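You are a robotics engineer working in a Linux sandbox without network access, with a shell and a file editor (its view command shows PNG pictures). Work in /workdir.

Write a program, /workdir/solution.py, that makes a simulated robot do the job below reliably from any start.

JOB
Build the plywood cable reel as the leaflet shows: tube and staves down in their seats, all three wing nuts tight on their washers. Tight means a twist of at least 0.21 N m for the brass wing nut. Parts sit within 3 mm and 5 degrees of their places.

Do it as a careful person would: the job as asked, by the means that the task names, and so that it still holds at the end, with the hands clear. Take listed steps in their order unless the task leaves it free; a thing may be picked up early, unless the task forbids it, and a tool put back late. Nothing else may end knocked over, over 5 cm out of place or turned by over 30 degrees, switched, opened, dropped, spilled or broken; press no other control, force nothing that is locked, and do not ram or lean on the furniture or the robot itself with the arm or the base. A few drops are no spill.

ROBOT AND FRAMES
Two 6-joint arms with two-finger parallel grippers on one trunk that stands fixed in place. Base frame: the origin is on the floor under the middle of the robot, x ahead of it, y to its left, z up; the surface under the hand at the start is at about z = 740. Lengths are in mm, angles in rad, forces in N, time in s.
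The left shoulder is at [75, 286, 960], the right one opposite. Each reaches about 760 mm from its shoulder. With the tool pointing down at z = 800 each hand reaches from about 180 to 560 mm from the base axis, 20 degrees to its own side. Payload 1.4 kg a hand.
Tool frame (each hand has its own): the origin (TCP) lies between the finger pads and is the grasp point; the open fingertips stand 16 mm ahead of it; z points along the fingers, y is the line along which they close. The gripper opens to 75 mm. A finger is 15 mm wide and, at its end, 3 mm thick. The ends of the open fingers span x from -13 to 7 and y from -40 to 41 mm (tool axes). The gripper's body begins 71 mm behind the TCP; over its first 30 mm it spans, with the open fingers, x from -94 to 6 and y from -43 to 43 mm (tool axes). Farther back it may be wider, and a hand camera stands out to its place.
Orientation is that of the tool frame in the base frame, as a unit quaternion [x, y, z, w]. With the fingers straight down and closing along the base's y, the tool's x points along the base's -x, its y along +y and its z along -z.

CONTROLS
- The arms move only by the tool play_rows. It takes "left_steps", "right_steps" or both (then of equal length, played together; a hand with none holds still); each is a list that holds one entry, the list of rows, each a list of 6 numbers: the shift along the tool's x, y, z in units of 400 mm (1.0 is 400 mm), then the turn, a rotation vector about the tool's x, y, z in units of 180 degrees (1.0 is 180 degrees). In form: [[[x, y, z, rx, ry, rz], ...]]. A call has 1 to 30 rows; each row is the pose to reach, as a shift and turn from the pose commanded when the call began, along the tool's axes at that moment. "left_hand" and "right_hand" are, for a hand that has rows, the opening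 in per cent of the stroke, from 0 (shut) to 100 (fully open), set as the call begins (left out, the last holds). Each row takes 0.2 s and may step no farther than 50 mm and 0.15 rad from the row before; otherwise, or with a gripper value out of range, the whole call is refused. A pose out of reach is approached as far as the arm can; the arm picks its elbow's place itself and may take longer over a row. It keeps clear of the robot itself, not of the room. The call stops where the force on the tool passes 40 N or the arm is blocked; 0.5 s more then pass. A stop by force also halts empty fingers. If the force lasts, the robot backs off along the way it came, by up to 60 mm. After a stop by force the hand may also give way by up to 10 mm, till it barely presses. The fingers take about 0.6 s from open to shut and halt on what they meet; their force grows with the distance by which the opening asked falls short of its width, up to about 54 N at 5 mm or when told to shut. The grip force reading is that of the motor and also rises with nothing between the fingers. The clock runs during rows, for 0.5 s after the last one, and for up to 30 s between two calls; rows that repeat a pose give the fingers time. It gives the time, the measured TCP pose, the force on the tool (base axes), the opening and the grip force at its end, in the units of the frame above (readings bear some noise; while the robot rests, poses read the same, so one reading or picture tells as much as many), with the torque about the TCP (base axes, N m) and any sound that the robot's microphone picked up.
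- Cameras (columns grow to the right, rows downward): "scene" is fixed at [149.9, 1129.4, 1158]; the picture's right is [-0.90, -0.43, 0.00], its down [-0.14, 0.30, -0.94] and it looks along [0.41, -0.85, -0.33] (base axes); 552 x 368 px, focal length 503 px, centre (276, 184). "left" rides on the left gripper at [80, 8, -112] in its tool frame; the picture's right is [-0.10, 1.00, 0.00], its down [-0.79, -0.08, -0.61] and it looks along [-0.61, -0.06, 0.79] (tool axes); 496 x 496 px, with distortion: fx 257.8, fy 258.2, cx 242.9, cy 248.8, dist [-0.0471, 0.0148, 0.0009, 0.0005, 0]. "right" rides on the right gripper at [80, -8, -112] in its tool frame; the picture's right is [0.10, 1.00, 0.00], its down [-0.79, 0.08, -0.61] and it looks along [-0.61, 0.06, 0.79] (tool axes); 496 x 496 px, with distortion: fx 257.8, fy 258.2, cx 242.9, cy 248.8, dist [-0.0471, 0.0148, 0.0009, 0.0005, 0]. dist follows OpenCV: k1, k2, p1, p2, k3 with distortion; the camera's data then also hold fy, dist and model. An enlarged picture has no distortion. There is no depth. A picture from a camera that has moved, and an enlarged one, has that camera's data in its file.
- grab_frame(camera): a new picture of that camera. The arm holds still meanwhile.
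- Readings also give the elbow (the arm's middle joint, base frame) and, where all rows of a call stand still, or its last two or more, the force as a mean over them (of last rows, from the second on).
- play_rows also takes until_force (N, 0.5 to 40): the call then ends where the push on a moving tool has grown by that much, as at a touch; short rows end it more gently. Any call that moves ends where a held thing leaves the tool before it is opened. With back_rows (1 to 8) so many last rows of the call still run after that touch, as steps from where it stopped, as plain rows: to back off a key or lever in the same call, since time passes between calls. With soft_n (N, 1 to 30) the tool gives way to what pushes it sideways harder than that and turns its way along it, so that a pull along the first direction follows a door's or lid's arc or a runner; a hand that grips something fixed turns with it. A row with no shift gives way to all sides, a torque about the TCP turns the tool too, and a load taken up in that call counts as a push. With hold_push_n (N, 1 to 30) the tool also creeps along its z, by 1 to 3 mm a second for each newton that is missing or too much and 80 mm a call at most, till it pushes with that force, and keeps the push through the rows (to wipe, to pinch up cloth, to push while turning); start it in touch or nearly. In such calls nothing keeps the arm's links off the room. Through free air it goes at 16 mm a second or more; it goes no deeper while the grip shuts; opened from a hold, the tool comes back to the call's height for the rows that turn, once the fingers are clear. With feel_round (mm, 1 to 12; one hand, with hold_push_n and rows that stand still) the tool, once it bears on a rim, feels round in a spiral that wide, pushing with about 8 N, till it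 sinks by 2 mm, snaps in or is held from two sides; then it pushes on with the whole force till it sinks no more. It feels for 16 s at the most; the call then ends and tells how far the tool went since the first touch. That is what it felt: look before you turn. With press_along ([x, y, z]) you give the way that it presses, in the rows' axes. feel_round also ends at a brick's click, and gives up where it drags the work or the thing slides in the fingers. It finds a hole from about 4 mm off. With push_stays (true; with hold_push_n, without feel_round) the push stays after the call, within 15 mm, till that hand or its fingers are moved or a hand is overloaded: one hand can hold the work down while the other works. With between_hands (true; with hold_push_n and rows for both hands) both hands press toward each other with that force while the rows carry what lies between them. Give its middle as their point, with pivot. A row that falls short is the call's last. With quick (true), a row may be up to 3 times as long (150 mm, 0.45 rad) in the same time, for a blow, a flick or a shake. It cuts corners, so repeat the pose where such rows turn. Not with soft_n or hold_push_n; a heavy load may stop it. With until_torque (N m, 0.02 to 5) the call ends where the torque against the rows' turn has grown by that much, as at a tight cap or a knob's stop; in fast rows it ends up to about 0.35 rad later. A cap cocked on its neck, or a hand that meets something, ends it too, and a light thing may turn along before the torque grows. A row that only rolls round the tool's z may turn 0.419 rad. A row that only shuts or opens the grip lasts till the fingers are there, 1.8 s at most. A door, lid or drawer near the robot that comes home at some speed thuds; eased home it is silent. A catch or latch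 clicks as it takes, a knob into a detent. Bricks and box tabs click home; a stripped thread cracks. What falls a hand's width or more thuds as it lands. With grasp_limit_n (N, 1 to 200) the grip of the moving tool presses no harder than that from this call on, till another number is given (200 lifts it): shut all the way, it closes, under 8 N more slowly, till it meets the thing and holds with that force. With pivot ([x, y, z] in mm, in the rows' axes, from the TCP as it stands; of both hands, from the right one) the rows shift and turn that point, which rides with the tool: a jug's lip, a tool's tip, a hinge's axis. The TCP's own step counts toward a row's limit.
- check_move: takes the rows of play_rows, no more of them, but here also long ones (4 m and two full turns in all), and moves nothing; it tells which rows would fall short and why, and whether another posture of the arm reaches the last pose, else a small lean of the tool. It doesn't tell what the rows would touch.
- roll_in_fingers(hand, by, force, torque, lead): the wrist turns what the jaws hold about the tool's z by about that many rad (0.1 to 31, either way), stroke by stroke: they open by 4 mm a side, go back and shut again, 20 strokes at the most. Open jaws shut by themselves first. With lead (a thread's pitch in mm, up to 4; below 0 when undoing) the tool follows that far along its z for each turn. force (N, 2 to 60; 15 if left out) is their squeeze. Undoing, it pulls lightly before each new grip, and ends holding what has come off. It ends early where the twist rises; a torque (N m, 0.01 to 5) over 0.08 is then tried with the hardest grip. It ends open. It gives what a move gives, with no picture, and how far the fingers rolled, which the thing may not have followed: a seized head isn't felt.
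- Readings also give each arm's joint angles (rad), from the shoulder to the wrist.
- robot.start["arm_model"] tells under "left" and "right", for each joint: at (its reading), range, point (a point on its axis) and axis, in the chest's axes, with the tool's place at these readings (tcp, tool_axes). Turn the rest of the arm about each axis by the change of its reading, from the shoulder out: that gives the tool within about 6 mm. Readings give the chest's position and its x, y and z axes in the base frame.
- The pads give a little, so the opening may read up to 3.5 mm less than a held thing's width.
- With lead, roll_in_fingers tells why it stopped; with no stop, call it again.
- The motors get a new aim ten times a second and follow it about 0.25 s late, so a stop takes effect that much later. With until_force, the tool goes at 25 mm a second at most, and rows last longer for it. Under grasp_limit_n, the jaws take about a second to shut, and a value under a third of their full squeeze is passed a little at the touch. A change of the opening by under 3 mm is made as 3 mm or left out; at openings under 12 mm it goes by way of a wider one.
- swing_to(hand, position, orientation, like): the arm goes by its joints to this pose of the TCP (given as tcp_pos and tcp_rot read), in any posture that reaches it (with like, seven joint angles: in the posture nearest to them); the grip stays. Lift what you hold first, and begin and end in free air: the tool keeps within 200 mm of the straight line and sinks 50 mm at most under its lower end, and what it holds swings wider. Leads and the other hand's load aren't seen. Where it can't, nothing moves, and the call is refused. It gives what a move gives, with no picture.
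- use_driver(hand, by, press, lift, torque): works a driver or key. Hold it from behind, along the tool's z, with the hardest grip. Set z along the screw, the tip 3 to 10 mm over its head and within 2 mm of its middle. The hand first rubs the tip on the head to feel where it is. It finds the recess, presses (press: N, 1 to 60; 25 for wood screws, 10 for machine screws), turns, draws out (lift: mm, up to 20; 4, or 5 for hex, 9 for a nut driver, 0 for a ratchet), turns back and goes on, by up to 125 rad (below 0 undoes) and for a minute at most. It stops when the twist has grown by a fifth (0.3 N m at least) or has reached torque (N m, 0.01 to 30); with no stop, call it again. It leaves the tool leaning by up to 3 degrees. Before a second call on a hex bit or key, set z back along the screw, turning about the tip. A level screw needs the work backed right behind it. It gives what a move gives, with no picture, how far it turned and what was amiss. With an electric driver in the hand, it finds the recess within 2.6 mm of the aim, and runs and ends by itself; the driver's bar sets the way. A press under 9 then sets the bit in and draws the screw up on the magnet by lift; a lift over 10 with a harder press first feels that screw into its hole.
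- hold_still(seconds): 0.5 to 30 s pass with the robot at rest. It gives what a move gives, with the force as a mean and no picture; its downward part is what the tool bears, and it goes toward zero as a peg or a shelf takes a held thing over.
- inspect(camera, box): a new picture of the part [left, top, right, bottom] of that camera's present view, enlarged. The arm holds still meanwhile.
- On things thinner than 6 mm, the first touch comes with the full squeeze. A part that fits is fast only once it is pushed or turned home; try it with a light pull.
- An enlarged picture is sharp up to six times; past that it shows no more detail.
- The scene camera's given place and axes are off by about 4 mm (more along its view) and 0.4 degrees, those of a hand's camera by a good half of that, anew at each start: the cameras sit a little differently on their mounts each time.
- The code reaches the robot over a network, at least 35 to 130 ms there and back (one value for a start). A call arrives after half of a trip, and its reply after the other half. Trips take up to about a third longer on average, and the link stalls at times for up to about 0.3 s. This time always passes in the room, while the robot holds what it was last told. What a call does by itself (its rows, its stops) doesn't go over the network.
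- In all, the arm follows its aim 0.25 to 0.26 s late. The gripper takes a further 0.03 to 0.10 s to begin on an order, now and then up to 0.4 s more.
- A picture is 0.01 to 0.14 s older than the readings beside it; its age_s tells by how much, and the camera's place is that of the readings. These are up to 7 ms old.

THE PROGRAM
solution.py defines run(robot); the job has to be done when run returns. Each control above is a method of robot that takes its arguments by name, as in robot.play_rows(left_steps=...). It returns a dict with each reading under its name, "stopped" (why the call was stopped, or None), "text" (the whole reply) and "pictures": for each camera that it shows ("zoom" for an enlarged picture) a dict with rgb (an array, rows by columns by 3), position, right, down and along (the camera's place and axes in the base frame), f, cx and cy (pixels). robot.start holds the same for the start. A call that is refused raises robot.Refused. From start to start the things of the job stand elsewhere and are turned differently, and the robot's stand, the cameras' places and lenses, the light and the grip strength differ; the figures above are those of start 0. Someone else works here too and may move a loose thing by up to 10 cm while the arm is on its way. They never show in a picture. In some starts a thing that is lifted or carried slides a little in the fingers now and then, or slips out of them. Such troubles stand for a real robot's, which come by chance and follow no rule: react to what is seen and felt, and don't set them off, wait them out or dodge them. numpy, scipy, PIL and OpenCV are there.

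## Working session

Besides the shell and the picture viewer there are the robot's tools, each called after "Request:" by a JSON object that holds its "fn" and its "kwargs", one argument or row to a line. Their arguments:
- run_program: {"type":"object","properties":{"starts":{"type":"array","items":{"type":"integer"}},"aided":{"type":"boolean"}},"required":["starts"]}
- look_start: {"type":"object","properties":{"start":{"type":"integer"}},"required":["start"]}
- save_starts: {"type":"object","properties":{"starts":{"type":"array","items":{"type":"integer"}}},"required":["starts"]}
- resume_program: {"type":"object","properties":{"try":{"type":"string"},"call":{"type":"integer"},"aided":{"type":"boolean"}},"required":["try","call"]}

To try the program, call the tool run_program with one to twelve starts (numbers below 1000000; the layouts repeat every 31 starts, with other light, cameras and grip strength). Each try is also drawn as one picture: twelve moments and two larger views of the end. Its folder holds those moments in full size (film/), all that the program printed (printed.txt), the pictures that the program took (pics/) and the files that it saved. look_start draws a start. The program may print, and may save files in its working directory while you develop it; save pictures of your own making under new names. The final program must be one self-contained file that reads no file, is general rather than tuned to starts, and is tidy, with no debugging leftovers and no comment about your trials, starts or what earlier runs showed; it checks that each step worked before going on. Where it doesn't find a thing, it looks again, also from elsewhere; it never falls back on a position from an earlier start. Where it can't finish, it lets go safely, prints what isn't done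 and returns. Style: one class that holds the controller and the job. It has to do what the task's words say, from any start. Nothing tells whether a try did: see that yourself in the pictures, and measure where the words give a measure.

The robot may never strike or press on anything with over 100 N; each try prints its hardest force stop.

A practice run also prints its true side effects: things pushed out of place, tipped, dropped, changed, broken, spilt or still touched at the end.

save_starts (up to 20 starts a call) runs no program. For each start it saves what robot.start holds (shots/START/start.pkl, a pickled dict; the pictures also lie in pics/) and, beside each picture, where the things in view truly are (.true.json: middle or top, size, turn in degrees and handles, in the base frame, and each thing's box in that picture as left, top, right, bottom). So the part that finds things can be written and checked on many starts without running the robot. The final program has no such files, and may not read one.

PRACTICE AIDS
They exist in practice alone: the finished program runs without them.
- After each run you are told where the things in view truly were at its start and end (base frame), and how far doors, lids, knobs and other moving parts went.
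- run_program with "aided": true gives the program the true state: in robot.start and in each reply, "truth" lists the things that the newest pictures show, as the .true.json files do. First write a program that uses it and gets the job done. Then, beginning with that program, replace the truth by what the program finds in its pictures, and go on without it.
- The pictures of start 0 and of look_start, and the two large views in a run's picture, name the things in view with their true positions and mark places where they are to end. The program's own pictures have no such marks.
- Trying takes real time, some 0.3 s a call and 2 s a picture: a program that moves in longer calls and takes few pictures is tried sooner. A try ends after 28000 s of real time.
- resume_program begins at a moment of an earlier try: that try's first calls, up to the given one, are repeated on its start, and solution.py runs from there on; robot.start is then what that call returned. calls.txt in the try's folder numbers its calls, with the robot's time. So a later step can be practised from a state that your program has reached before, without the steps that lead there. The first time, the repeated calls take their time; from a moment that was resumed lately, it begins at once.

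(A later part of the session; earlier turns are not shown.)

```bash
cd /workdir; cat src/e_look.py
```

```text
    # ------------------------------------------------------------ looking

    def shoot(self, camera, points=None):
        """Takes a picture; with points of the room, an enlarged one of just these."""
        if points is None:
            picture = self.robot.grab_frame(camera=camera)["pictures"][camera]
        else:
            lens = self.lenses[camera]
            pixels = np.clip(project(lens, carry(invert(self.pose(camera + " camera")), points)), 0, lens.size)
            low, high = pixels.min(0) - 12, pixels.max(0) + 12
            half = lens.size / 2 * np.clip(((high - low) / lens.size).max(), 1 / 5, 1)
            middle = np.clip((low + high) / 2, half, lens.size - half)
            frame = [int(x) for x in (*(middle - half), *(middle + half))]
            picture = self.robot.inspect(camera=camera, box=frame)["pictures"]["zoom"]
        view = make_view(camera, picture)
        if camera in SIDE:
            arm, stated = self.arms[camera], invert(self.arms[camera].base) @ stated_pose(picture)
            arm.pictures += 1
            arm.mount = arm.mount @ twist(untwist(invert(arm_frames(arm.q)[6] @ arm.mount) @ stated) / arm.pictures)
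            self.note_joints(camera, arm_joints(stated @ invert(arm.mount)))
        view.joints = {hand: (arm.q, arm.way.copy()) for hand, arm in self.arms.items()}
        self.orient(view)
        view.hidden = self.robot_mask(view)
        if points is None:
            self.whites[camera] = self.table_colour(view)
        view.white = self.whites[camera]
        return view

    def orient(self, view):
        view.pose, slope = self.linearised(view.camera + " camera")
        view.up, view.spread = view.pose[2, :3], slope @ self.covariance @ slope.T

    def revisit(self, views):
        """Yields earlier pictures, each with the estimate set to the posture in which it was taken."""
        present = {hand: (arm.q, arm.way) for hand, arm in self.arms.items()}

        def assume(joints):
            for hand, (q, way) in joints.items():
                self.set_joints(hand, q)
                self.arms[hand].way = way.copy()

        try:
            for view in views:
                assume(view.joints)
                self.orient(view)
                yield view
        finally:
            assume(present)

    def robot_mask(self, view):
        mask = np.zeros(view.size[::-1], np.uint8)
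        for hand, arm in self.arms.items():
            tool = invert(view.pose) @ self.pose(hand)
            for piece in gripper_pieces(arm.opening):
                corners = carry(tool, piece)
                if corners[:, 2].max() > 10:
                    cv2.fillConvexPoly(mask, cv2.convexHull(np.clip(project(view, corners), -3e4, 3e4).astype(np.int32)), 1)
            if hand != view.camera:
                balls = self.arm_balls(hand, self.true_joints(hand, arm.q)[None], arm.opening)[0]
                balls = balls[balls[:, 3] > 8.9]
                for place, radius in zip(carry(invert(view.pose), balls[:, :3]), balls[:, 3]):
                    if place[2] > radius:
                        cv2.circle(mask, project(view, place).astype(int).tolist(), int(radius * view.f / place[2]), 1, -1)
        grow = 2 * int(np.clip(view.f / 90, 3, 16)) + 1
        return cv2.dilate(mask, np.ones((grow, grow), np.uint8)) > 0

    def table_colour(self, view):
        """The colour of the bare table, which the camera's cast and brightness are judged by."""
        x, y = np.meshgrid(np.arange(320, 760, 10.0), np.arange(-450, 700, 10.0))
        row, column, shown = pixel_at(view, project(view, carry(invert(view.pose), np.c_[x.ravel(), y.ravel(), np.full(x.size, TABLE)])))
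        if shown.sum() < 50:
            return self.whites.get(view.camera, np.median(view.smooth, axis=(0, 1)))
        colours = view.smooth[row[shown], column[shown]]
        grey = colours[np.ptp(colours, axis=1) < 0.3 * colours.max(1)]
        return np.median(grey if len(grey) > 30 else colours, axis=0)

    def visible_edges(self, view, name, shape, pose):
        """The edges of the shape, at a pose in the camera's frame, that nothing known hides."""
        edges = shape.edges[facing(shape.edges, invert(pose)[:3, 3]) & distinct(view, shape.edges, pose)]
        edges = edges[pixel_at(view, project(view, carry(pose, edges[:, 0])))[2]]
        blockers = [(shape, pose)] + [(self.things[other].shape, invert(view.pose) @ self.pose(other))
                                      for other in self.others(name)]
        for blocker, where in blockers:
            starts = carry(invert(where) @ pose, edges[:, 0] + 0.25 * (edges[:, 2] + edges[:, 3]))
            edges = edges[unblocked(starts, invert(where)[:3, 3], blocker)]
        return edges

    def measure(self, view, name, shape, pose, spread):
        """Fits the shape near a pose in the camera's frame. Gives None where too little of it is in sight."""
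        edges = self.visible_edges(view, name, shape, pose)
        if len(edges) < 12:
            return None
        scale = view.f / norm(spot(pose, shape.centre))
        lever = np.c_[np.ones((1, 3)), np.full((1, 3), shape.radius * 0.7)]
        about = adjoint(shift(*-shape.centre))
        doubt = np.sqrt(np.linalg.eigvalsh(lever.T * (about @ spread @ about.T) * lever).max())
        estimate = np.zeros(6)
        if doubt * scale > 2.5 and doubt > 0.7:
            sample = shape.edges if np.trace(spread[3:, 3:]) > 0.2 ** 2 else edges
            sample = sample[self.rng.permutation(len(sample))[:260]]
            estimate = anneal(lambda twists, tolerance: match(view, shape, sample, pose @ twist(twists), tolerance)[0],
                              shape, spread, max(0.5, 1.5 / scale), self.rng)[0]
            edges = self.visible_edges(view, name, shape, pose @ twist(estimate))
            if len(edges) < 12:
                return SimpleNamespace(quality=0.0, surprise=0.0, count=0, edges=edges, good=np.zeros(len(edges), bool), pose=pose)
        estimate, information, good = fit_edges(view, shape, edges, pose, spread, estimate, np.clip(2 * doubt * scale, 3, 7))
        fitted = pose @ twist(estimate)
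        quality = good.mean() * np.clip(0.3 + 1.4 * colour_share(view, shape, fitted, edges), 0, 1)
        return SimpleNamespace(pose=fitted, twist=estimate, information=information, edges=edges, good=good,
                               count=good.sum(), quality=quality, surprise=estimate @ np.linalg.solve(spread, estimate))

    def observe(self, view, name, slack=None):
        """Corrects the estimate by what the picture shows of a thing, allowing for the covariance slack if need be.

        Gives True where the thing is seen, False where it should be and is not, None where it is hidden.
        """
        shape, frame = self.things[name].shape, view.camera + " camera"
        self.orient(view)
        pose, slope = self.relative(name, frame)
        spread = slope @ self.covariance @ slope.T + np.diag(PICTURE_NOISE ** 2)
        fit, extra = self.measure(view, name, shape, pose, spread), 0.0
        if fit is None:
            return None
        if slack is not None and (fit.quality < 0.8 or fit.surprise > 20):
            wider = self.measure(view, name, shape, pose, spread + slack)
            if wider and (wider.quality > fit.quality + 0.08 or fit.surprise > 30):
                fit, extra = wider, slack
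        self.note_fit(view, name, fit)
        if fit.quality < 0.5 or fit.surprise > 45:
            return None if len(fit.edges) < 30 else False
        self.loosen(name, extra)
        known = np.linalg.solve(spread + extra, fit.twist)
        measured = fit.pose @ twist(np.linalg.solve(fit.information + 0.02 * np.linalg.inv(spread + extra), known))
        self.absorb(name, frame, measured, fit.information)
        return True

    def slack(self, name):
        """How far a thing may have gone from its estimate unnoticed: in the fingers, in its seat, or lying loose."""
        thing, pose = self.things[name], self.pose(name)
        if self.nodes[name].parent in SIDE:
            A = adjoint(invert(self.nodes[name].pose))
            return A @ np.diag(np.square([3, 1, 3, 0.03, 0.12, 0.05])) @ A.T
        if thing.kind == "rod":
            return None
        if thing.seat is not None:
            return self.room_spread(name, pose, 0.6, 0.5, 0.005, 0.8 if thing.kind == "nut" else 0.01)
        return self.room_spread(name, pose, 5, 0.3, 0.004, 8 / thing.shape.radius if thing.shape.period else 0.002)

    def surroundings(self, name):
        outline = carry(self.pose(name), self.things[name].shape.outline)
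        return np.vstack([outline + step for step in 12 * np.r_[np.eye(3), -np.eye(3)]])

    def look(self, camera, names, points=None):
        """Observes things in a picture of some points, by default of the first thing. Gives what was seen of each."""
        view = self.shoot(camera, self.surroundings(names[0]) if points is None else points)
        return {name: self.observe(view, name, self.slack(name)) for name in names}

    def note_fit(self, view, name, fit):
        pass

    def room_spread(self, name, pose, level, height, tilt, yaw):
        """The covariance of a thing at a pose whose centre may be off by these deviations in the room's axes."""
        shape = self.shapes[kind_of(name)]
        A = adjoint(invert(pose) @ shift(*spot(pose, shape.centre)))
        return A @ np.diag(np.square([level, level, height, tilt, tilt, yaw])) @ A.T

    def register(self, name, pose, spread, parent=None):
        kind = kind_of(name)
        failed = self.things[name].failed if name in self.things else []
        self.things[name] = SimpleNamespace(kind=kind, shape=self.shapes[kind], lost=False, seat=None, grasp=None,
                                            hand=None, tight=False, failed=failed)
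        self.anchor(name, parent, pose, spread)

    # ------------------------------------------------------------ finding things

    def others(self, name):
        return [other for other, thing in self.things.items() if other != name and not thing.lost]

    def explained(self, view, name, floor):
        """The pixels that other known things cover, as far as they stand out over a floor."""
        mask = np.zeros(view.size[::-1], np.uint8)
        for other in self.others(name):
            shape = self.things[other].shape
            if shape.colour is not None:
                for part in shape.parts:
                    places = carry(self.pose(other), part)
                    corners = carry(invert(view.pose), places)
                    if corners[:, 2].min() > 10 and (floor < TABLE + 50 or places[:, 2].max() > floor + 5):
                        cv2.fillConvexPoly(mask, cv2.convexHull(np.rint(project(view, corners)).astype(np.int32)), 1)
        return cv2.dilate(mask, np.ones((5, 5), np.uint8)) > 0

    def overlaps(self, name, pose):
        inside = carry(pose, self.shapes[kind_of(name)].inside)
        return any(np.mean(self.things[other].shape.distance(carry(invert(self.pose(other)), inside)) < 0.5) > 0.25
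                   for other in self.others(name))

    def vote(self, views, name, points, colour, doubt, floor=TABLE):
        """The share of the pictures that show a colour at points of the room; one where they are covered counts as doubt."""
        votes, voters = np.zeros(points.size // 3, np.float32), np.full(points.size // 3, 0.3, np.float32)
        for view in views:
            row, column, shown = pixel_at(view, project(view, carry(invert(view.pose), points.reshape(-1, 3))))
            covered = self.explained(view, name, floor)[row, column]
            votes += shown * ~covered * colour_maps(view)[colour, row, column]
            voters += shown * np.where(covered, doubt, 1.0)
        return (votes / voters).reshape(points.shape[:-1])

    def likely_places(self, views, name, rest, floor, near=None, reach=np.inf):
        """Poses on a level surface at which the pictures agree on the colour and outline of a thing, best first."""
        shape = self.shapes[kind_of(name)]
        xs, ys = MAP_AXES
        if near is not None:
            xs, ys = (axis[np.abs(axis - middle) < reach + shape.radius] for axis, middle in zip((xs, ys), near))
        if min(len(xs), len(ys)) < 3:
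            return []
        grid = np.stack(np.meshgrid(xs, ys, indexing="ij"), -1)
        centred = shift(*-spot(rest, shape.centre)[:2]) @ rest
        inside, around = (carry(centred, points) for points in (shape.inside, shape.around))
        heights = np.unique(np.round(inside[:, 2] / 30), return_inverse=True)[1]
        levels = np.array([inside[heights == i, 2].mean() for i in range(heights.max() + 1)])
        around = around[np.abs(around[:, 2, None] - levels).min(1) < 6]
        points = np.array([np.dstack([grid, np.full(grid.shape[:2], floor + level)]) for level in levels])
        layers, size = self.vote(views, name, points, shape.colour, 0.3, floor) ** 1.5, int(shape.radius / 4) + 6
        yaws = np.arange(0, 2 * PI, PI / 12) if shape.radius > 30 and shape.period > 3 else np.zeros(1)
        scores = np.zeros((len(yaws),) + grid.shape[:2])
        for i, yaw in enumerate(yaws):
            kernels = np.zeros((len(levels), 2 * size + 1, 2 * size + 1), np.float32)
            for points, weight in ((inside, 1.0), (around, -0.6)):
                cells = np.rint(carry(turn("z", yaw), points)[:, :2] / 4).astype(int) + size
                np.add.at(kernels, (np.abs(points[:, 2, None] - levels).argmin(1), *cells.T), weight / max(1, len(points)))
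            scores[i] = sum(cv2.filter2D(a, -1, k, borderType=cv2.BORDER_REPLICATE) for a, k in zip(layers, kernels))
        best = ndimage.gaussian_filter(scores.max(0), 0.7)
        peaks = np.argwhere((best == ndimage.maximum_filter(best, max(5, int(shape.radius / 10)))) & (best > 0.03))
        if not len(peaks):
            return []
        peaks = peaks[np.argsort(-best[tuple(peaks.T)])[:40]]
        poses = np.array([shift(*grid[i, j], floor) @ turn("z", yaws[scores[:, i, j].argmax()]) @ centred for i, j in peaks])
        fits, shares = np.array([match(view, shape, shape.edges[::3], invert(view.pose) @ poses, 2 + shape.radius / 20)
                                 for view in views]).transpose(1, 0, 2)
        merits = best[tuple(peaks.T)] * ((fits * shares).sum(0) / (shares.sum(0) + 0.5)) ** 2
        return [pose for pose in poses[np.argsort(-merits)] if not self.overlaps(name, pose)]

    def best_views(self, views, name, pose, count):
        """The pictures that show most of a thing at a pose."""
        shape = self.shapes[kind_of(name)]
        merits = []
        for view in views:
            seen = invert(view.pose) @ pose
            share = len(self.visible_edges(view, name, shape, seen)) / max(1, facing(shape.edges, invert(seen)[:3, 3]).sum())
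            steep = 0.4 + abs(unit(view.pose[:3, 3] - pose[:3, 3])[2])
            merits.append(share ** 2 * steep * view.f / norm(spot(seen, shape.centre)) * (share > 0.25))
        return [views[i] for i in np.argsort(merits)[::-1][:count] if merits[i] > 0.1 * max(merits)]

    def try_place(self, views, name, pose, level, height, tilt):
        """Fits a thing of unknown turn near a pose to the pictures that show it best. Gives the quality and the pose."""
        shape = self.shapes[kind_of(name)]
        views = self.best_views(views, name, pose, 3)
        round_about = shape.period < 3
        yaw = 0.002 if round_about else 0.3 if shape.radius > 30 else 1.8
        sample = shape.edges[self.rng.permutation(len(shape.edges))[:300]]
        best = 0.0, pose

        def spread(view, pose, *deviations):
            A = adjoint(invert(pose) @ view.pose)
            return self.room_spread(name, pose, *deviations) + A @ view.spread @ A.T

        for first in views[:2]:
            seen = invert(first.pose) @ pose
            finest = max(0.5, 1.5 * norm(seen[:3, 3]) / first.f)

            def score(twists, tolerance):
                value, share = match(first, shape, sample, seen @ twist(twists), tolerance)
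                return value * np.minimum(1, 3 * share)

            seen = seen @ twist(anneal(score, shape, spread(first, pose, level, height, tilt, yaw), finest, self.rng, 300)[0])
            if round_about and shape.period:
                turned = seen @ turn("z", np.arange(0, shape.period, 0.025))
                seen = turned[match(first, shape, shape.edges, turned, 1.5 * finest)[0].argmax()]
            found, qualities = first.pose @ seen, []
            for view in sorted(views, key=lambda view: view is not first):
                fit = self.measure(view, name, shape, invert(view.pose) @ found,
                                   spread(view, found, 2.5, max(1.5, height / 2), max(0.015, tilt / 3), 0.04))
                qualities.append(fit.quality if fit else 0.0)
                if view is first and fit:
                    found = view.pose @ fit.pose
            best = max(best, (float(np.mean(qualities) + np.median(qualities)) / 2, found), key=lambda result: result[0])
            if best[0] > 0.75:
                break
        return best

    def floor_under(self, name, place):
        """The height of the known surface next below a place."""
        heights = np.arange(TABLE, place[2] + 4, 0.5)
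        points = np.c_[np.tile(place[:2], (len(heights), 1)), heights]
        solid = np.zeros(len(heights), bool)
        for other in self.others(name):
            if self.things[other].kind in ("board", "reel", "top", "hub") or other == "ribs" and kind_of(name) == "washer":
                solid |= self.things[other].shape.distance(carry(invert(self.pose(other)), points)) < 0.3
        return heights[solid].max(initial=TABLE)

    def find(self, views, name, stances, near=None, reach=np.inf, least=0.55):
        """Searches the pictures for a thing in each of some stances (rest, height of the floor, looseness of its tilt)."""
        shape = self.shapes[kind_of(name)]
        best = SimpleNamespace(quality=0.0)
        for rest, floor, tilt in stances:
            height = 1.0 + 60 * tilt
            for guess in self.likely_places(views, name, rest, floor, near, reach)[:4]:
                quality, pose = self.try_place(views, name, guess, 4 + shape.radius / 15, height, tilt)
                if quality > best.quality and not self.overlaps(name, pose):
                    best = SimpleNamespace(quality=quality, pose=pose, rest=rest, floor=floor, tilt=tilt, height=height)
                if best.quality > 0.75:
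                    break
            if best.quality > 0.8:
                break
        self.note_find(name, best)
        if best.quality < least:
            return False
        if shape.radius < 30 and "board" in self.things:
            best.floor = self.floor_under(name, np.r_[spot(best.pose, shape.centre)[:2], best.floor + 3])
        pose = best.pose if best.tilt > 0.05 else standing(shape, best.pose, best.rest, best.floor)
        self.register(name, pose, self.room_spread(name, pose, 12, best.height / 2, best.tilt, 0.08))
        for view in self.revisit(self.best_views(views, name, pose, 9)):
            self.observe(view, name)
        for view in self.revisit(views):
            self.orient(view)
        return True

    def note_find(self, name, best):
        pass

    def map_table(self, views):
        """Notes where the table is, and where the top flange's rest may stand on it."""
        cells = np.stack(np.meshgrid(*MAP_AXES, [TABLE], indexing="ij"), -1)[:, :, 0]
        under = {name: thing.shape.distance(carry(invert(self.pose(name)), cells + (self.centre(name)[2] - TABLE) * UP))
                 for name, thing in self.things.items() if not thing.lost}
        table = (self.vote(views, None, cells, BARE, 0.0) > 0.45) | (np.min(list(under.values()), 0) < 14)
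        wood = np.minimum(*(self.vote(views, None, cells + height * UP, WOOD, 0.1) for height in (15, 24))) > 0.4
        wood = ndimage.binary_opening(wood & (under["top"] < 130), iterations=1) | (norm((cells - self.centre("top"))[..., :2]) < 120)
        table = ndimage.binary_opening(ndimage.binary_fill_holes(ndimage.binary_closing(table | wood, iterations=3)), iterations=4)
        self.inland = ndimage.distance_transform_edt(np.pad(table, 1))[1:-1, 1:-1] * MAP_STEP
        self.off_rest, self.off_back = (
            (ndimage.distance_transform_edt(~area) - ndimage.distance_transform_edt(area)) * MAP_STEP
            for area in (wood, ~table & (cells[..., 0] > 620) & (np.abs(cells[..., 1] - 150) < 600)))

    def place_board(self):
        """The washers lie in a row on ribs, on the far half of their board."""
        places = np.array([self.centre(name) for name in self.others(None) if kind_of(name) == "washer"])
        middle = (places.max(0) + places.min(0)) / 2
        row = places[places[:, 1].argmax()] - places[places[:, 1].argmin()]
        pose = shift(*middle[:2], TABLE) @ turn("z", np.arctan2(-row[0], row[1])) @ shift(-35)
        self.register("board", pose, self.room_spread("board", pose, 1, 0.5, 0.002, 0.01))
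        self.register("ribs", EYE, np.full(6, 1e-3), "board")
```

```bash
cd /workdir; cat src/f_move.py
```

```text
    # ------------------------------------------------------------ moving

    def solve(self, hand, tools):
        """The joint readings at which the tool truly stands at a pose, or at each of many."""
        true = arm_joints(invert(self.nodes[hand + " base"].pose) @ tools)
        reachable = np.isfinite(true).all(-1)
        q = true.copy()
        for _ in range(3 if true.size < 3000 else 1):
            q[reachable] += true[reachable] - self.true_joints(hand, q[reachable])
        return q

    def lag_terms(self, hand, q, way):
        """What the command must lead a joint by is made of a bias, friction, friction from weight, and the load's pull."""
        own, carried = weight_torques(q, *self.load(hand))
        return np.stack(np.broadcast_arrays(1.0, way, way * np.abs(own + carried), -carried / STIFFNESS), -1)

    def lead(self, hand, q, way):
        """The command that holds the joints at q, or just turns them the given ways."""
        return q + dot(self.lag_terms(hand, q, way), self.arms[hand].lag)

    def send(self, commands, opening=None, **options):
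        """Plays rows of joint commands, for one hand or both."""
        rows = {}
        for hand, joints in commands.items():
            rows[hand], last = [], self.arms[hand].command
            for q in np.clip(joints, LOWEST + 0.004, HIGHEST - 0.004):
                rows[hand] += list(subdivided(last, q, 3 if options.get("quick") else 1))
                last = q
        length = max(map(len, rows.values()))
        rows = {hand: np.array(joints + joints[-1:] * (length - len(joints))) for hand, joints in rows.items()}
        if opening is not None:
            options.update({hand + "_hand": float(np.clip(opening / 0.75, 0, 100)) for hand in rows})
        for first in range(0, length, 30):
            for hand, joints in rows.items():
                arm, joints = self.arms[hand], joints[first:first + 30]
                steps = untwist(invert(arm_frames(arm.command)[6]) @ arm_frames(joints)[6])
                options[hand + "_steps"] = [(steps / [400, 400, 400, PI, PI, PI]).tolist()]
                arm.command = joints[-1]
            try:
                reply = self.robot.play_rows(**options)
            except self.robot.Refused as refusal:
                for hand in rows:
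                    self.resync(hand)
                raise Trouble(f"the move was refused: {refusal}")
            self.read(reply)
            shortfalls = [float(mm) for mm in re.findall(r"short by ([0-9.]+) mm", reply["text"])]
            if reply["stopped"] or "out of reach" in reply["text"]:
                for hand in rows:
                    self.resync(hand)
                if reply["stopped"] or max(shortfalls, default=np.inf) > 10:
                    raise Trouble("the move was cut short: " + (reply["stopped"] or "out of reach"))

    def play(self, paths, free=True, press=0.0, focus=np.zeros(3), **options):
        """Moves the hands along paths of joint readings, bearing down with a force at a point of the tool.

        In free air the joints' lag is learned from the outcome.
        """
        commands = {}
        for hand, path in paths.items():
            ways, way, last = [], np.zeros(6), self.arms[hand].q
            for q in path:
                turning = np.abs(q - last) > PLAY
                way, last = np.where(turning, np.sign(q - last), way), np.where(turning, q, last)
                ways.append(way)
            rests = 2 if options.get("quick") else 1
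            path = np.vstack([path] + rests * [path[-1:]])
            bearing = weight_torques(path, press / 9.81, focus)[1] / STIFFNESS
            commands[hand] = self.lead(hand, path, np.array(ways + rests * ways[-1:])) + bearing
        paths = {hand: np.vstack([self.arms[hand].q, path]) for hand, path in paths.items()}
        self.send(commands, **options)
        for hand, path in paths.items():
            arm = self.arms[hand]
            for j in range(6):
                far = path[np.abs(path[:, j] - path[-1, j]) > 0.02, j]
                if len(far) and abs(arm.q[j] - far[-1]) > 0.01:
                    arm.way[j] = np.sign(arm.q[j] - far[-1])
                    arm.extra[j] = 0
                    if free and not options.get("quick"):
                        self.learn_lag(hand, j)

    def read(self, reply):
        for hand, arm in self.arms.items():
            self.note_joints(hand, self.joint_reading(reply, hand))
            arm.opening, arm.torque = reply[hand + "_opening"], reply[hand + "_ft_torque"]

    def note_joints(self, hand, q):
        arm = self.arms[hand]
        moved = np.abs(q - arm.q) > 0.0007
        arm.way = np.clip(arm.way + moved * (q - arm.q) / PLAY, -1, 1)
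        if moved.any():
            self.set_joints(hand, q)
        arm.q = q

    def learn_lag(self, hand, j):
        arm = self.arms[hand]
        terms = self.lag_terms(hand, arm.q, arm.way)[j]
        arm.lag_spread[j] += np.diag(np.square([0.001, 0.0003, 0, 0]))
        lever = arm.lag_spread[j] @ terms
        gain = lever / (terms @ lever + 0.004 ** 2)
        arm.lag[j] += gain * np.clip(arm.command[j] - arm.q[j] - terms @ arm.lag[j], -0.03, 0.03)
        arm.lag_spread[j] -= np.outer(gain, lever)

    def resync(self, hand):
        """After a stop the robot's own command is unknown; a swing to where the hand stands sets it again."""
        arm = self.arms[hand]
        arm.command = arm.q
        for height in (0, 3, 8):
            command = self.lead(hand, arm.q, 0.0)
            tool = shift(z=height) @ arm.base @ arm_frames(np.clip(command, LOWEST + 0.01, HIGHEST - 0.01))[6]
            try:
                reply = self.robot.swing_to(hand=hand, position=tool[:3, 3].tolist(),
                                            orientation=Rotation.from_matrix(tool[:3, :3]).as_quat().tolist())
            except self.robot.Refused:
                continue
            self.read(reply)
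            arm.command = arm.q if reply["stopped"] else arm_joints(invert(arm.base) @ tool)
            if not reply["stopped"]:
                return

    def glide(self, hand, waypoints, step=7.0, **options):
        """Moves the tool along straight lines, by about step mm a row."""
        tools, last = [], self.pose(hand)
        for goal in waypoints:
            move = untwist(invert(last) @ goal)
            count = int(max(norm(move[:3]), 200 * norm(move[3:])) / step) + 1
            tools += list(last @ twist(np.linspace(0, 1, count + 1)[1:, None] * move))
            last = goal
        path = self.solve(hand, np.array(tools))
        if joint_slack(path).min() < -0.02:
            raise Trouble("a pose is out of reach")
        self.play({hand: path}, **options)

    def nudge(self, hand, wanted):
        """Turns sticking joints by a few mrad, with a short pulse beyond their friction, and learns what that takes."""
        arm = self.arms[hand]
        before, way = arm.q, np.sign(wanted)
        side, each = (way > 0).astype(int), np.arange(6)
        pulse = self.lead(hand, before, 1.25 * way) + way * arm.extra[each, side] + wanted / PULSE_GAIN
        self.send({hand: np.array([pulse, self.lead(hand, before + wanted, 0.0)])})
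        got = way * (arm.q - before)
        short = (np.abs(wanted) - got) / PULSE_GAIN
        arm.extra[each, side] += np.abs(way) * np.where(got < 0.0005, np.clip(short, 0.003, 0.008), 0.35 * short)
        arm.extra = np.clip(arm.extra, -0.012, 0.025)

    def offsets(self, hand, goal, focus):
        """The shift and turn (room axes) from a point of the tool to its goal, and how the joints move that point."""
        tool = self.pose(hand)
        A = adjoint(invert(shift(*spot(tool, focus))) @ tool)
        return A @ untwist(invert(tool) @ goal), A @ arm_screws(self.true_joints(hand, self.arms[hand].q))

    def settle(self, hand, goal, allowed, focus=np.zeros(3), tries=7):
        """Brings a point of the tool to its goal within what is allowed in level, height, tilt and yaw.

        Where no height is given, it brings the point to where a turn of the shoulder alone lowers it onto the goal.
        Gives how many corrections that took.
        """
        level, height, tilt, yaw = allowed
        weights = 1 / np.array([level, level, height or 1, tilt, tilt, yaw])
        for count in range(tries):
            error, slope = self.offsets(hand, goal, focus)
            if height is None:
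                if not 0.3 * POISE < -error[2] < 2 * POISE:
                    self.lower(hand, -error[2] - POISE, focus)
                    continue
                share = slope[:, 1] / slope[2, 1]
                error, slope = error - share * error[2], slope - np.outer(share, slope[2])
            error, slope = weights * error, weights[:, None] * slope
            if max(norm(error[:2]), abs(error[2]), norm(error[3:5]), abs(error[5])) < 1:
                return count
            steps = np.linalg.pinv(slope * JOINT_SETS[:, None], 1e-6) @ error * JOINT_SETS
            noise = norm(slope.T) * 0.6 * (PULSE_NOISE * JOINT_SETS + 0.2 * np.abs(steps))
            step = steps[np.argmin(norm(steps @ slope.T - error) ** 2 + norm(noise) ** 2 + norm(steps / 0.04) ** 2)]
            if np.abs(step).max() > 0.025:
                self.play({hand: self.arms[hand].q + np.array([step / 2, step])})
            else:
                self.nudge(hand, step * 0.014 / max(0.014, np.abs(step).max()))
        return tries

    def poised(self, hand, goal):
        """The pose a little above the goal from which a turn of the shoulder alone lowers the tool onto it."""
        base = self.nodes[hand + " base"].pose
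        true = arm_joints(invert(base) @ goal)
        if joint_slack(true) < -0.2:
            raise Trouble("a pose is out of reach")
        true[1] -= POISE / (norm((goal - base)[:2, 3]) - 20)
        return base @ arm_frames(true)[6]

    def lower(self, hand, depth, focus=np.zeros(3)):
        """Lowers a point of the tool by the shoulder alone, so that friction keeps the other joints where they are."""
        angle = -depth / self.offsets(hand, self.pose(hand), focus)[1][2, 1]
        shares = np.minimum(np.arange(1, abs(depth) / 4 + 2) * 4 / abs(depth), 1)
        shoulder = np.eye(6)[1]
        self.send({hand: self.lead(hand, self.arms[hand].q + shares[:, None] * angle * shoulder, np.sign(angle) * shoulder)})

    def relax(self, hand):
        """Takes all push out of the arm."""
        self.send({hand: self.lead(hand, self.arms[hand].q[None], 0.0)})

    def set_jaws(self, hand, opening, force=200):
        self.send({hand: self.arms[hand].command[None]}, opening, grasp_limit_n=force)

    def paced(self, corners, first=12.0, last=8.0, fastest=42.0):
        """Rows along straight lines in joint space, short near both ends; a radian counts as 330 mm."""
        fine = np.vstack([corners[:1]] + [np.linspace(a, b, 21)[1:] for a, b in zip(corners, corners[1:])])
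        tools = arm_frames(fine)[6]
        steps = untwist(invert(tools[:-1]) @ tools[1:])
        along = np.r_[0, np.cumsum(np.maximum(norm(steps[:, :3]), 330 * norm(steps[:, 3:])) + 1e-6)]
        rate = 1 / np.minimum(np.minimum(first + along, last + (along[-1] - along)), fastest)
        time = np.r_[0, np.cumsum(np.diff(along) * (rate[1:] + rate[:-1]) / 2)]
        moments = np.linspace(0, time[-1], int(time[-1] + 0.7) + 2)[1:] if time[-1] > 1 else time[-1:]
        return np.array([np.interp(moments, time, joint) for joint in fine.T]).T

    def move(self, hand, goal, opening=None):
        """Brings the joints through free air to the given readings."""
        if joint_slack(goal) < 0:
            raise Trouble("a pose is out of reach")
        self.play({hand: self.route(hand, goal, max(self.arms[hand].opening, opening or 0))}, opening=opening)

    def park(self, hand):
        heading = 0.6 * SIDE[hand]
        goal = arm_joints(pointing(polar(250, heading, 40), heading, 0.2))
        if np.abs(goal - self.arms[hand].q).max() > 0.1:
            self.move(hand, goal)

    def travel(self, hand, tool, opening=None):
        """Brings the tool through free air to a pose, with the other arm out of the way."""
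        self.park(OTHER[hand])
        self.move(hand, self.solve(hand, tool), opening)
```

```bash
cd /workdir; cat src/g_plan.py
```

```text
    # ------------------------------------------------------------ planning

    def arm_balls(self, hand, true, opening):
        """Balls (x, y, z, radius) in the room that cover the arm, for each of many true joint positions."""
        base = self.nodes[hand + " base"].pose
        frames = [base @ frame for frame in arm_frames(true)]
        gripper = gripper_balls(hand, round(opening))
        places = [carry(frames[6], gripper[:, :3])] + [spot(frames[i], np.array(at))[:, None] for i, at, _ in ARM_BALLS]
        radii = np.r_[gripper[:, 3], [radius for _, _, radius in ARM_BALLS]]
        return np.dstack([np.concatenate(places, 1), np.tile(radii, (len(true), 1))])

    def gaps(self, hand, q, opening, ignore=(), held=None, both_arms=False):
        """The least gap between the arm and each obstacle (rows), for each of many joint readings (columns)."""
        true = self.true_joints(hand, q)
        tools = self.nodes[hand + " base"].pose @ arm_frames(true)[6]
        balls = self.arm_balls(hand, true, opening)
        places, radii = balls[..., :3], balls[..., 3]
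        radii = radii + 0.04 * np.clip(norm(places - spot(tools, FINGERTIP * UP)[:, None]) - 15, 0, 300)
        outer = np.r_[np.ones(balls.shape[1] - len(ARM_BALLS)), [link > 2 for link, _, _ in ARM_BALLS]] > 0
        guarded = (places[..., 2] < GUARD_HEIGHT) & (np.abs(places[..., 1]) < 260)
        guarded[:, -len(ARM_BALLS) - CAMERA_BALLS:-len(ARM_BALLS)] = False
        gaps = [(places[..., 0] - radii - np.where(guarded, GUARD_FRONT, PLATFORM_FRONT))[:, outer].min(1)]
        if held is not None:
            outline = self.things[held].shape.outline
            points = carry(tools @ self.nodes[held].pose, outline[::len(outline) // 150 + 1])
            places, radii = np.concatenate([places, points], 1), np.c_[radii, np.zeros(points.shape[:2])]
            gaps.append(points[..., 0].min(1) - PLATFORM_FRONT)
        cells, heights = map_cells(places), places[..., 2] - TABLE
        fields = [heights, np.maximum(self.off_rest[cells], heights - REST_HEIGHT), self.off_back[cells] + 10]
        names = [name for name in self.others(held) if not {name, self.nodes[name].parent} & {hand, *ignore}]
        bounds = np.array([np.r_[self.centre(name), self.things[name].shape.radius] for name in names]).reshape(-1, 4)
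        if both_arms:
            other, arm = OTHER[hand], self.arms[OTHER[hand]]
            balls = self.arm_balls(other, self.true_joints(other, arm.q)[None], arm.opening)[0]
            bounds = np.vstack([bounds, balls[-len(ARM_BALLS) - 1:] + [0, 0, 0, 10],
                                np.r_[spot(self.pose(other), np.array([-30, 0, -45])), 92]])
        rough = cdist(bounds[:, :3], places.reshape(-1, 3)).reshape(-1, *radii.shape) - radii
        nearest = rough.min(2) - bounds[:, 3:]
        for i, name in enumerate(names):
            if nearest[i].min() < 45:
                near, field = rough[i] < bounds[i, 3] + 45, np.full(radii.shape, 45.0)
                field[near] = self.things[name].shape.distance(carry(invert(self.pose(name)), places[near])) - radii[near]
                nearest[i] = field.min(1)
        return np.vstack([gaps, [(field - radii).min(1) for field in fields], nearest])

    def route(self, hand, goal, opening):
        """Rows of joint readings that lead through free air to the goal."""
        arm = self.arms[hand]
        ends = np.array([arm.q, goal])

        def room(q):
            return self.gaps(hand, q, opening, held=arm.held, both_arms=True).min(0)

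        def length(a, b):
            return norm((a - b) * JOINT_LEVERS)

        least = np.minimum(0.6 * room(ends), room(ends) - 1.5)

        def too_close(q):
            return room(q) < np.minimum(gap, (least + 0.12 * length(q[:, None], ends)).min(1))

        lifts = np.array([[0, -1, 0, 1, 0, 0], [0, -1, 1, 0, 0, 0], [0, -1, 0.5, 0.5, 0, 0], [0, -0.5, -0.5, 1, 0, 0]])
        detours = (np.array([0.1, 0.22, 0.4, 0.7])[:, None, None] * lifts).reshape(-1, 6)
        rises = arm_joints(shift(z=[40, 80, 130, 180])[:, None] @ arm_frames(ends)[6]).reshape(-1, 6)
        vias = usual = np.vstack([rises[np.isfinite(rises).all(1)], *(np.linspace(*ends, 4)[:, None] + detours)])
        for gap in TRANSIT_GAP * np.array([1, 0.85, 0.7, 0.5, 0.3]):
            vias = np.clip(vias, LOWEST + 0.06, HIGHEST - 0.06)
            nodes = np.vstack([ends, vias[~too_close(vias)]])
            costs, checked = length(nodes[:, None], nodes) + 30, set()
            while True:
                distances, before = dijkstra(costs, indices=0, return_predecessors=True)
                if np.isinf(distances[1]) or len(checked) > 200:
                    break
                chain = [1]
                while chain[0]:
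                    chain.insert(0, before[chain[0]])
                legs = [leg for leg in zip(chain, chain[1:]) if leg not in checked]
                if not legs:
                    return self.paced(nodes[chain])
                for a, b in legs:
                    checked.add((a, b))
                    if too_close(np.linspace(nodes[a], nodes[b], int(length(nodes[a], nodes[b]) / 14) + 4)[1:-1]).any():
                        costs[a, b] = costs[b, a] = np.inf
                        costs[:, [node for node in (a, b) if node > 1]] += 25
                        break
            vias = np.vstack([usual, usual + self.rng.normal(size=usual.shape) * [0.3, 0.2, 0.2, 0.3, 0.3, 0.3]])
        raise Trouble(f"no free way for the {hand} arm")

    def approach(self, name, pose, grasp):
        """Poses of the tool on the way to a grasp of the thing at a pose."""
        tool = pose @ grasp
        back = pose[..., :3, 2] if self.things[name].kind == "top" else unit(UP - tool[..., :3, 2])
        return [shift(*(back * distance).T) @ tool for distance in (HOVER, 0.4 * HOVER, 0)]

    def entry(self, name, seat):
        """The poses through which a part goes into its seat."""
        steps = SEATINGS[self.things[name].kind].entry
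        return [seat @ shift(out, 0, up) for out, up in steps]

    def path_cost(self, hand, tools, opening, ignore=()):
        """What it costs to pass through each of many series of tool poses: near obstacles or near the joints' ends."""
        q = self.solve(hand, tools)
        slack = joint_slack(q).min(1)
        costs, fine = np.full(len(tools), np.inf), slack > 0.035
        if fine.any():
            gaps = self.gaps(hand, q[fine].reshape(-1, 6), opening, ignore).reshape(-1, fine.sum(), tools.shape[1]).min(2)
            crowding = 3 * (np.clip(1 - gaps / 10, 0, 2) ** 2).sum(0)
            costs[fine] = np.where(gaps.min(0) > -1.2, crowding + strain(slack[fine]), np.inf)
        return costs

    def room_at(self, places, name):
        """How far level places are from the table's edges, the rest, the way kept for the reel and other things."""
        cells = map_cells(places)
        rooms = [self.inland[cells], self.off_rest[cells]]
        for other in self.others(name):
            if self.nodes[other].parent is None:
                outline = carry(self.pose(other), self.things[other].shape.outline)[:, :2]
                planes = ConvexHull(outline).equations
                rooms.append((places[..., :2] @ planes[:, :2].T + planes[:, 2]).max(-1))
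        if self.kept is not None:
            rooms.append(segment_distance(places[..., :2], *self.kept) - SWEEP)
        return np.min(rooms, 0)

    def spots(self, name):
        """Where a thing may be set down: the poses as released, the poses it then comes to, and their costs."""
        thing = self.things[name]
        shape, yaws = thing.shape, turn("z", HEADINGS[::2] + self.rng.uniform(0, PI / 6))
        rest = shape.rests[0]
        if thing.kind == "nut":
            rest = max(shape.rests, key=lambda rest: rest[2, :3] @ self.pose(name)[2, :3])
        rest = shift(*-spot(rest, shape.centre)[:2]) @ rest
        places = np.c_[self.rng.uniform((250, -480), (580, 520), (900, 2)), np.full(900, TABLE)]
        room = self.room_at(places, name) - norm(carry(rest, shape.outline)[:, :2]).max()
        if shape.radius < 30:
            station = self.centre("reel")[:2] if self.kept is None else self.kept[1]
            room = np.minimum(room, norm(places[:, :2] - station) - 200)
        fees = 3 * np.clip(1 - room / 70, 0, 1) + norm(places - self.centre(name)) / 300
        chosen = []
        for i in np.argsort(fees):
            if room[i] > 14 and len(chosen) < 45 and all(norm(places[i] - places[j]) > 45 for j in chosen):
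                chosen.append(i)
        gets = (shift(*places[chosen].T)[:, None] @ yaws @ rest).reshape(-1, 4, 4)
        puts, fees = shift(z=RIB * (thing.kind == "washer")) @ gets, np.repeat(fees[chosen], len(yaws))
        if thing.kind == "nut" and self.things["top"].seat is not None:
            places = polar(100.0, (THIRDS[:, None] + [0.6, 1.05, 1.5]).ravel())
            upright = self.pose("top") @ (shift(*places.T)[:, None] @ turn("z", HEADINGS)).reshape(-1, 4, 4)
            for tilt in (0.0, 0.2, 0.32, 0.45):
                tilted = upright @ shift(7) @ turn("y", tilt) @ shift(-7)
                puts, gets = np.vstack([puts, tilted]), np.vstack([gets, upright])
                fees = np.r_[fees, np.full(len(upright), 8 * tilt)]
        return puts, gets, fees

    def plan(self, name, seats):
        """The first move of the cheapest chain of picks and puts that brings a thing to one of the seats.

        Without seats, any free spot will do. Gives the hand, the grasp, the pose to bring it to, and whether that ends it.
        """
        thing, holder = self.things[name], self.nodes[name].parent
        grasps, hands = list(thing.shape.grasps), list(SIDE)
        if holder in SIDE:
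            pose = shift(*thing.grasp.floor * 2 * thing.grasp.up) @ invert(self.nodes[name].pose)
            grasps.append(SimpleNamespace(**{**vars(thing.grasp), "pose": pose}))
        puts, gets, fees = self.spots(name)
        staging = 0 if seats is None else len(puts)
        if seats is not None:
            puts, fees = np.vstack([puts, seats]), np.r_[fees, np.zeros(len(seats))]
        gets = np.vstack([self.pose(name)[None], gets[:staging]])
        poses, ups, floors, finals, costs = (np.array([getattr(grasp, key) for grasp in grasps])
                                             for key in ("pose", "up", "floor", "final", "cost"))
        rough = np.array([grasp.width is None for grasp in grasps])
        get_costs, put_costs = (np.array([self.reach_cost(hand, nodes[:, None] @ poses) for hand in hands])
                                for nodes in (gets, puts))
        if thing.kind == "nut" and seats is not None:
            put_costs[:, staging:] += [self.reach_cost(hand, self.stroke(seats)[-1][:, None] @ poses) for hand in hands]
        get_costs[:, floors & (gets[:, 2, :3] @ ups.T < 0.97)] = np.inf
        put_costs[:, rough & (puts[:, 2, :3] @ ups.T < 0.99)] = np.inf
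        if seats is not None:
            put_costs[:, staging:, ~finals] = np.inf
        np.add.at(costs, thing.failed, 4.0)
        get_checked, put_checked = np.zeros(get_costs.shape, bool), np.zeros(put_costs.shape, bool)
        if holder in SIDE:
            get_costs[:, 0], get_costs[..., -1], get_checked[:, 0] = np.inf, np.inf, True
            get_costs[hands.index(holder), 0, -1] = 0

        openings = np.array([grasp.opening for grasp in grasps])

        def check(table, checked, totals, places, first_seat):
            """Puts the full cost in the place of the quick guess, for the moves that lie on the cheapest chains."""
            totals = np.where(checked, np.inf, totals).ravel()
            picks = np.argpartition(totals, 50)[:50]
            h, node, g = np.unravel_index(picks[np.isfinite(totals[picks])], table.shape)
            sorts = np.c_[h, openings[g], node >= first_seat]
            for side, opening, seated in np.unique(sorts, axis=0):
                batch = (sorts == [side, opening, seated]).all(1)
                table[h[batch], node[batch], g[batch]] = self.move_cost(
                    hands[int(side)], name, places[node[batch]], poses[g[batch]], opening, seated)
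            checked[h, node, g] = True

        for _ in range(250):
            values = fees + np.where(np.arange(len(puts)) < staging, np.inf, 0.0)
            reached = np.r_[0, np.full(staging, np.inf)]
            for _ in range(4):
                onward = put_costs + values[:, None]
                totals = get_costs + costs + onward.min(1)[:, None]
                values[:staging] = fees[:staging] + totals[:, 1:].min((0, 2)) + REGRASP_COST
                holding = ((reached[:, None] + get_costs).min(1) + costs)[:, None]
                reached[1:] = fees[:staging] + (holding + put_costs[:, :staging]).min((0, 2)) + REGRASP_COST
            if np.isinf(totals[:, 0].min()):
                break
            chain, node = [], 0
            while not chain or chain[-1][3] < staging and len(chain) < 5:
                h, g = np.unravel_index(totals[:, node].argmin(), totals[:, node].shape)
                chain.append((h, g, node, onward[h, :, g].argmin()))
                node = chain[-1][3] + 1
            if all(get_checked[h, node, g] and put_checked[h, target, g] for h, g, node, target in chain):
                h, g, _, target = chain[0]
                self.chain = [(hands[h], g, round(totals[h, node, g], 1), puts[target][:3, 3].round()) for h, g, node, target in chain]
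                return SimpleNamespace(hand=hands[h], grasp=grasps[g], index=g, place=puts[target], last=target >= staging,
                                       result=gets[target + 1] if target < staging else puts[target])
            check(get_costs, get_checked, reached[:, None] + totals, gets, np.inf)
            check(put_costs, put_checked, holding + onward, puts, np.inf if seats is None else staging)
        thing.lost = holder not in SIDE
        raise Trouble(f"no way to move the {name}")

    def reach_cost(self, hand, tools):
        """A quick guess of what it costs to hold the tool at each of many poses."""
        true = arm_joints(invert(self.nodes[hand + " base"].pose) @ tools)
        slack = joint_slack(true - self.arms[hand].errors[0])
        return np.where(slack > 0.02, strain(slack), np.inf)

    def move_cost(self, hand, name, pose, grasps, opening, seated):
        """What it costs to come to a thing at a pose, or to its seat, with each of some grasps and to leave it again."""
        entry = self.entry(name, pose) if seated else [pose]
        tools = np.stack([step @ grasps for step in entry[:-1]] + self.approach(name, entry[-1], grasps), 1)
        costs = self.path_cost(hand, tools, opening, [name]) + self.own_cost(name, grasps, opening)
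        if seated and self.things[name].kind in ("tube", "stave"):
            costs += 40 * np.maximum(np.arccos(-tools[:, -1, 2, 2].clip(-1, 1)) - 0.5, 0) ** 2
        if self.things[name].kind == "washer":
            costs += self.path_cost(hand, tools[:, -1:], 22, [name])
        if seated and self.things[name].kind == "nut":
            costs += self.path_cost(hand, np.stack([step @ grasps for step in self.stroke(pose)], 1), opening, [name])
        return costs

    def own_cost(self, name, grasps, opening):
        """Infinite where the open gripper would touch the thing that it is to grasp."""
        balls = gripper_balls("left", round(opening))
        gaps = self.things[name].shape.distance(carry(grasps, balls[:, :3])) - balls[:, 3]
        return np.where(gaps.min(1) > -1.2, 0.0, np.inf)

    def stroke(self, seat):
        """The poses of a nut during its first half turn onto the thread."""
        return [seat @ shift(z=8) @ turn("z", -angle) for angle in np.linspace(0, PI, 6)]
```

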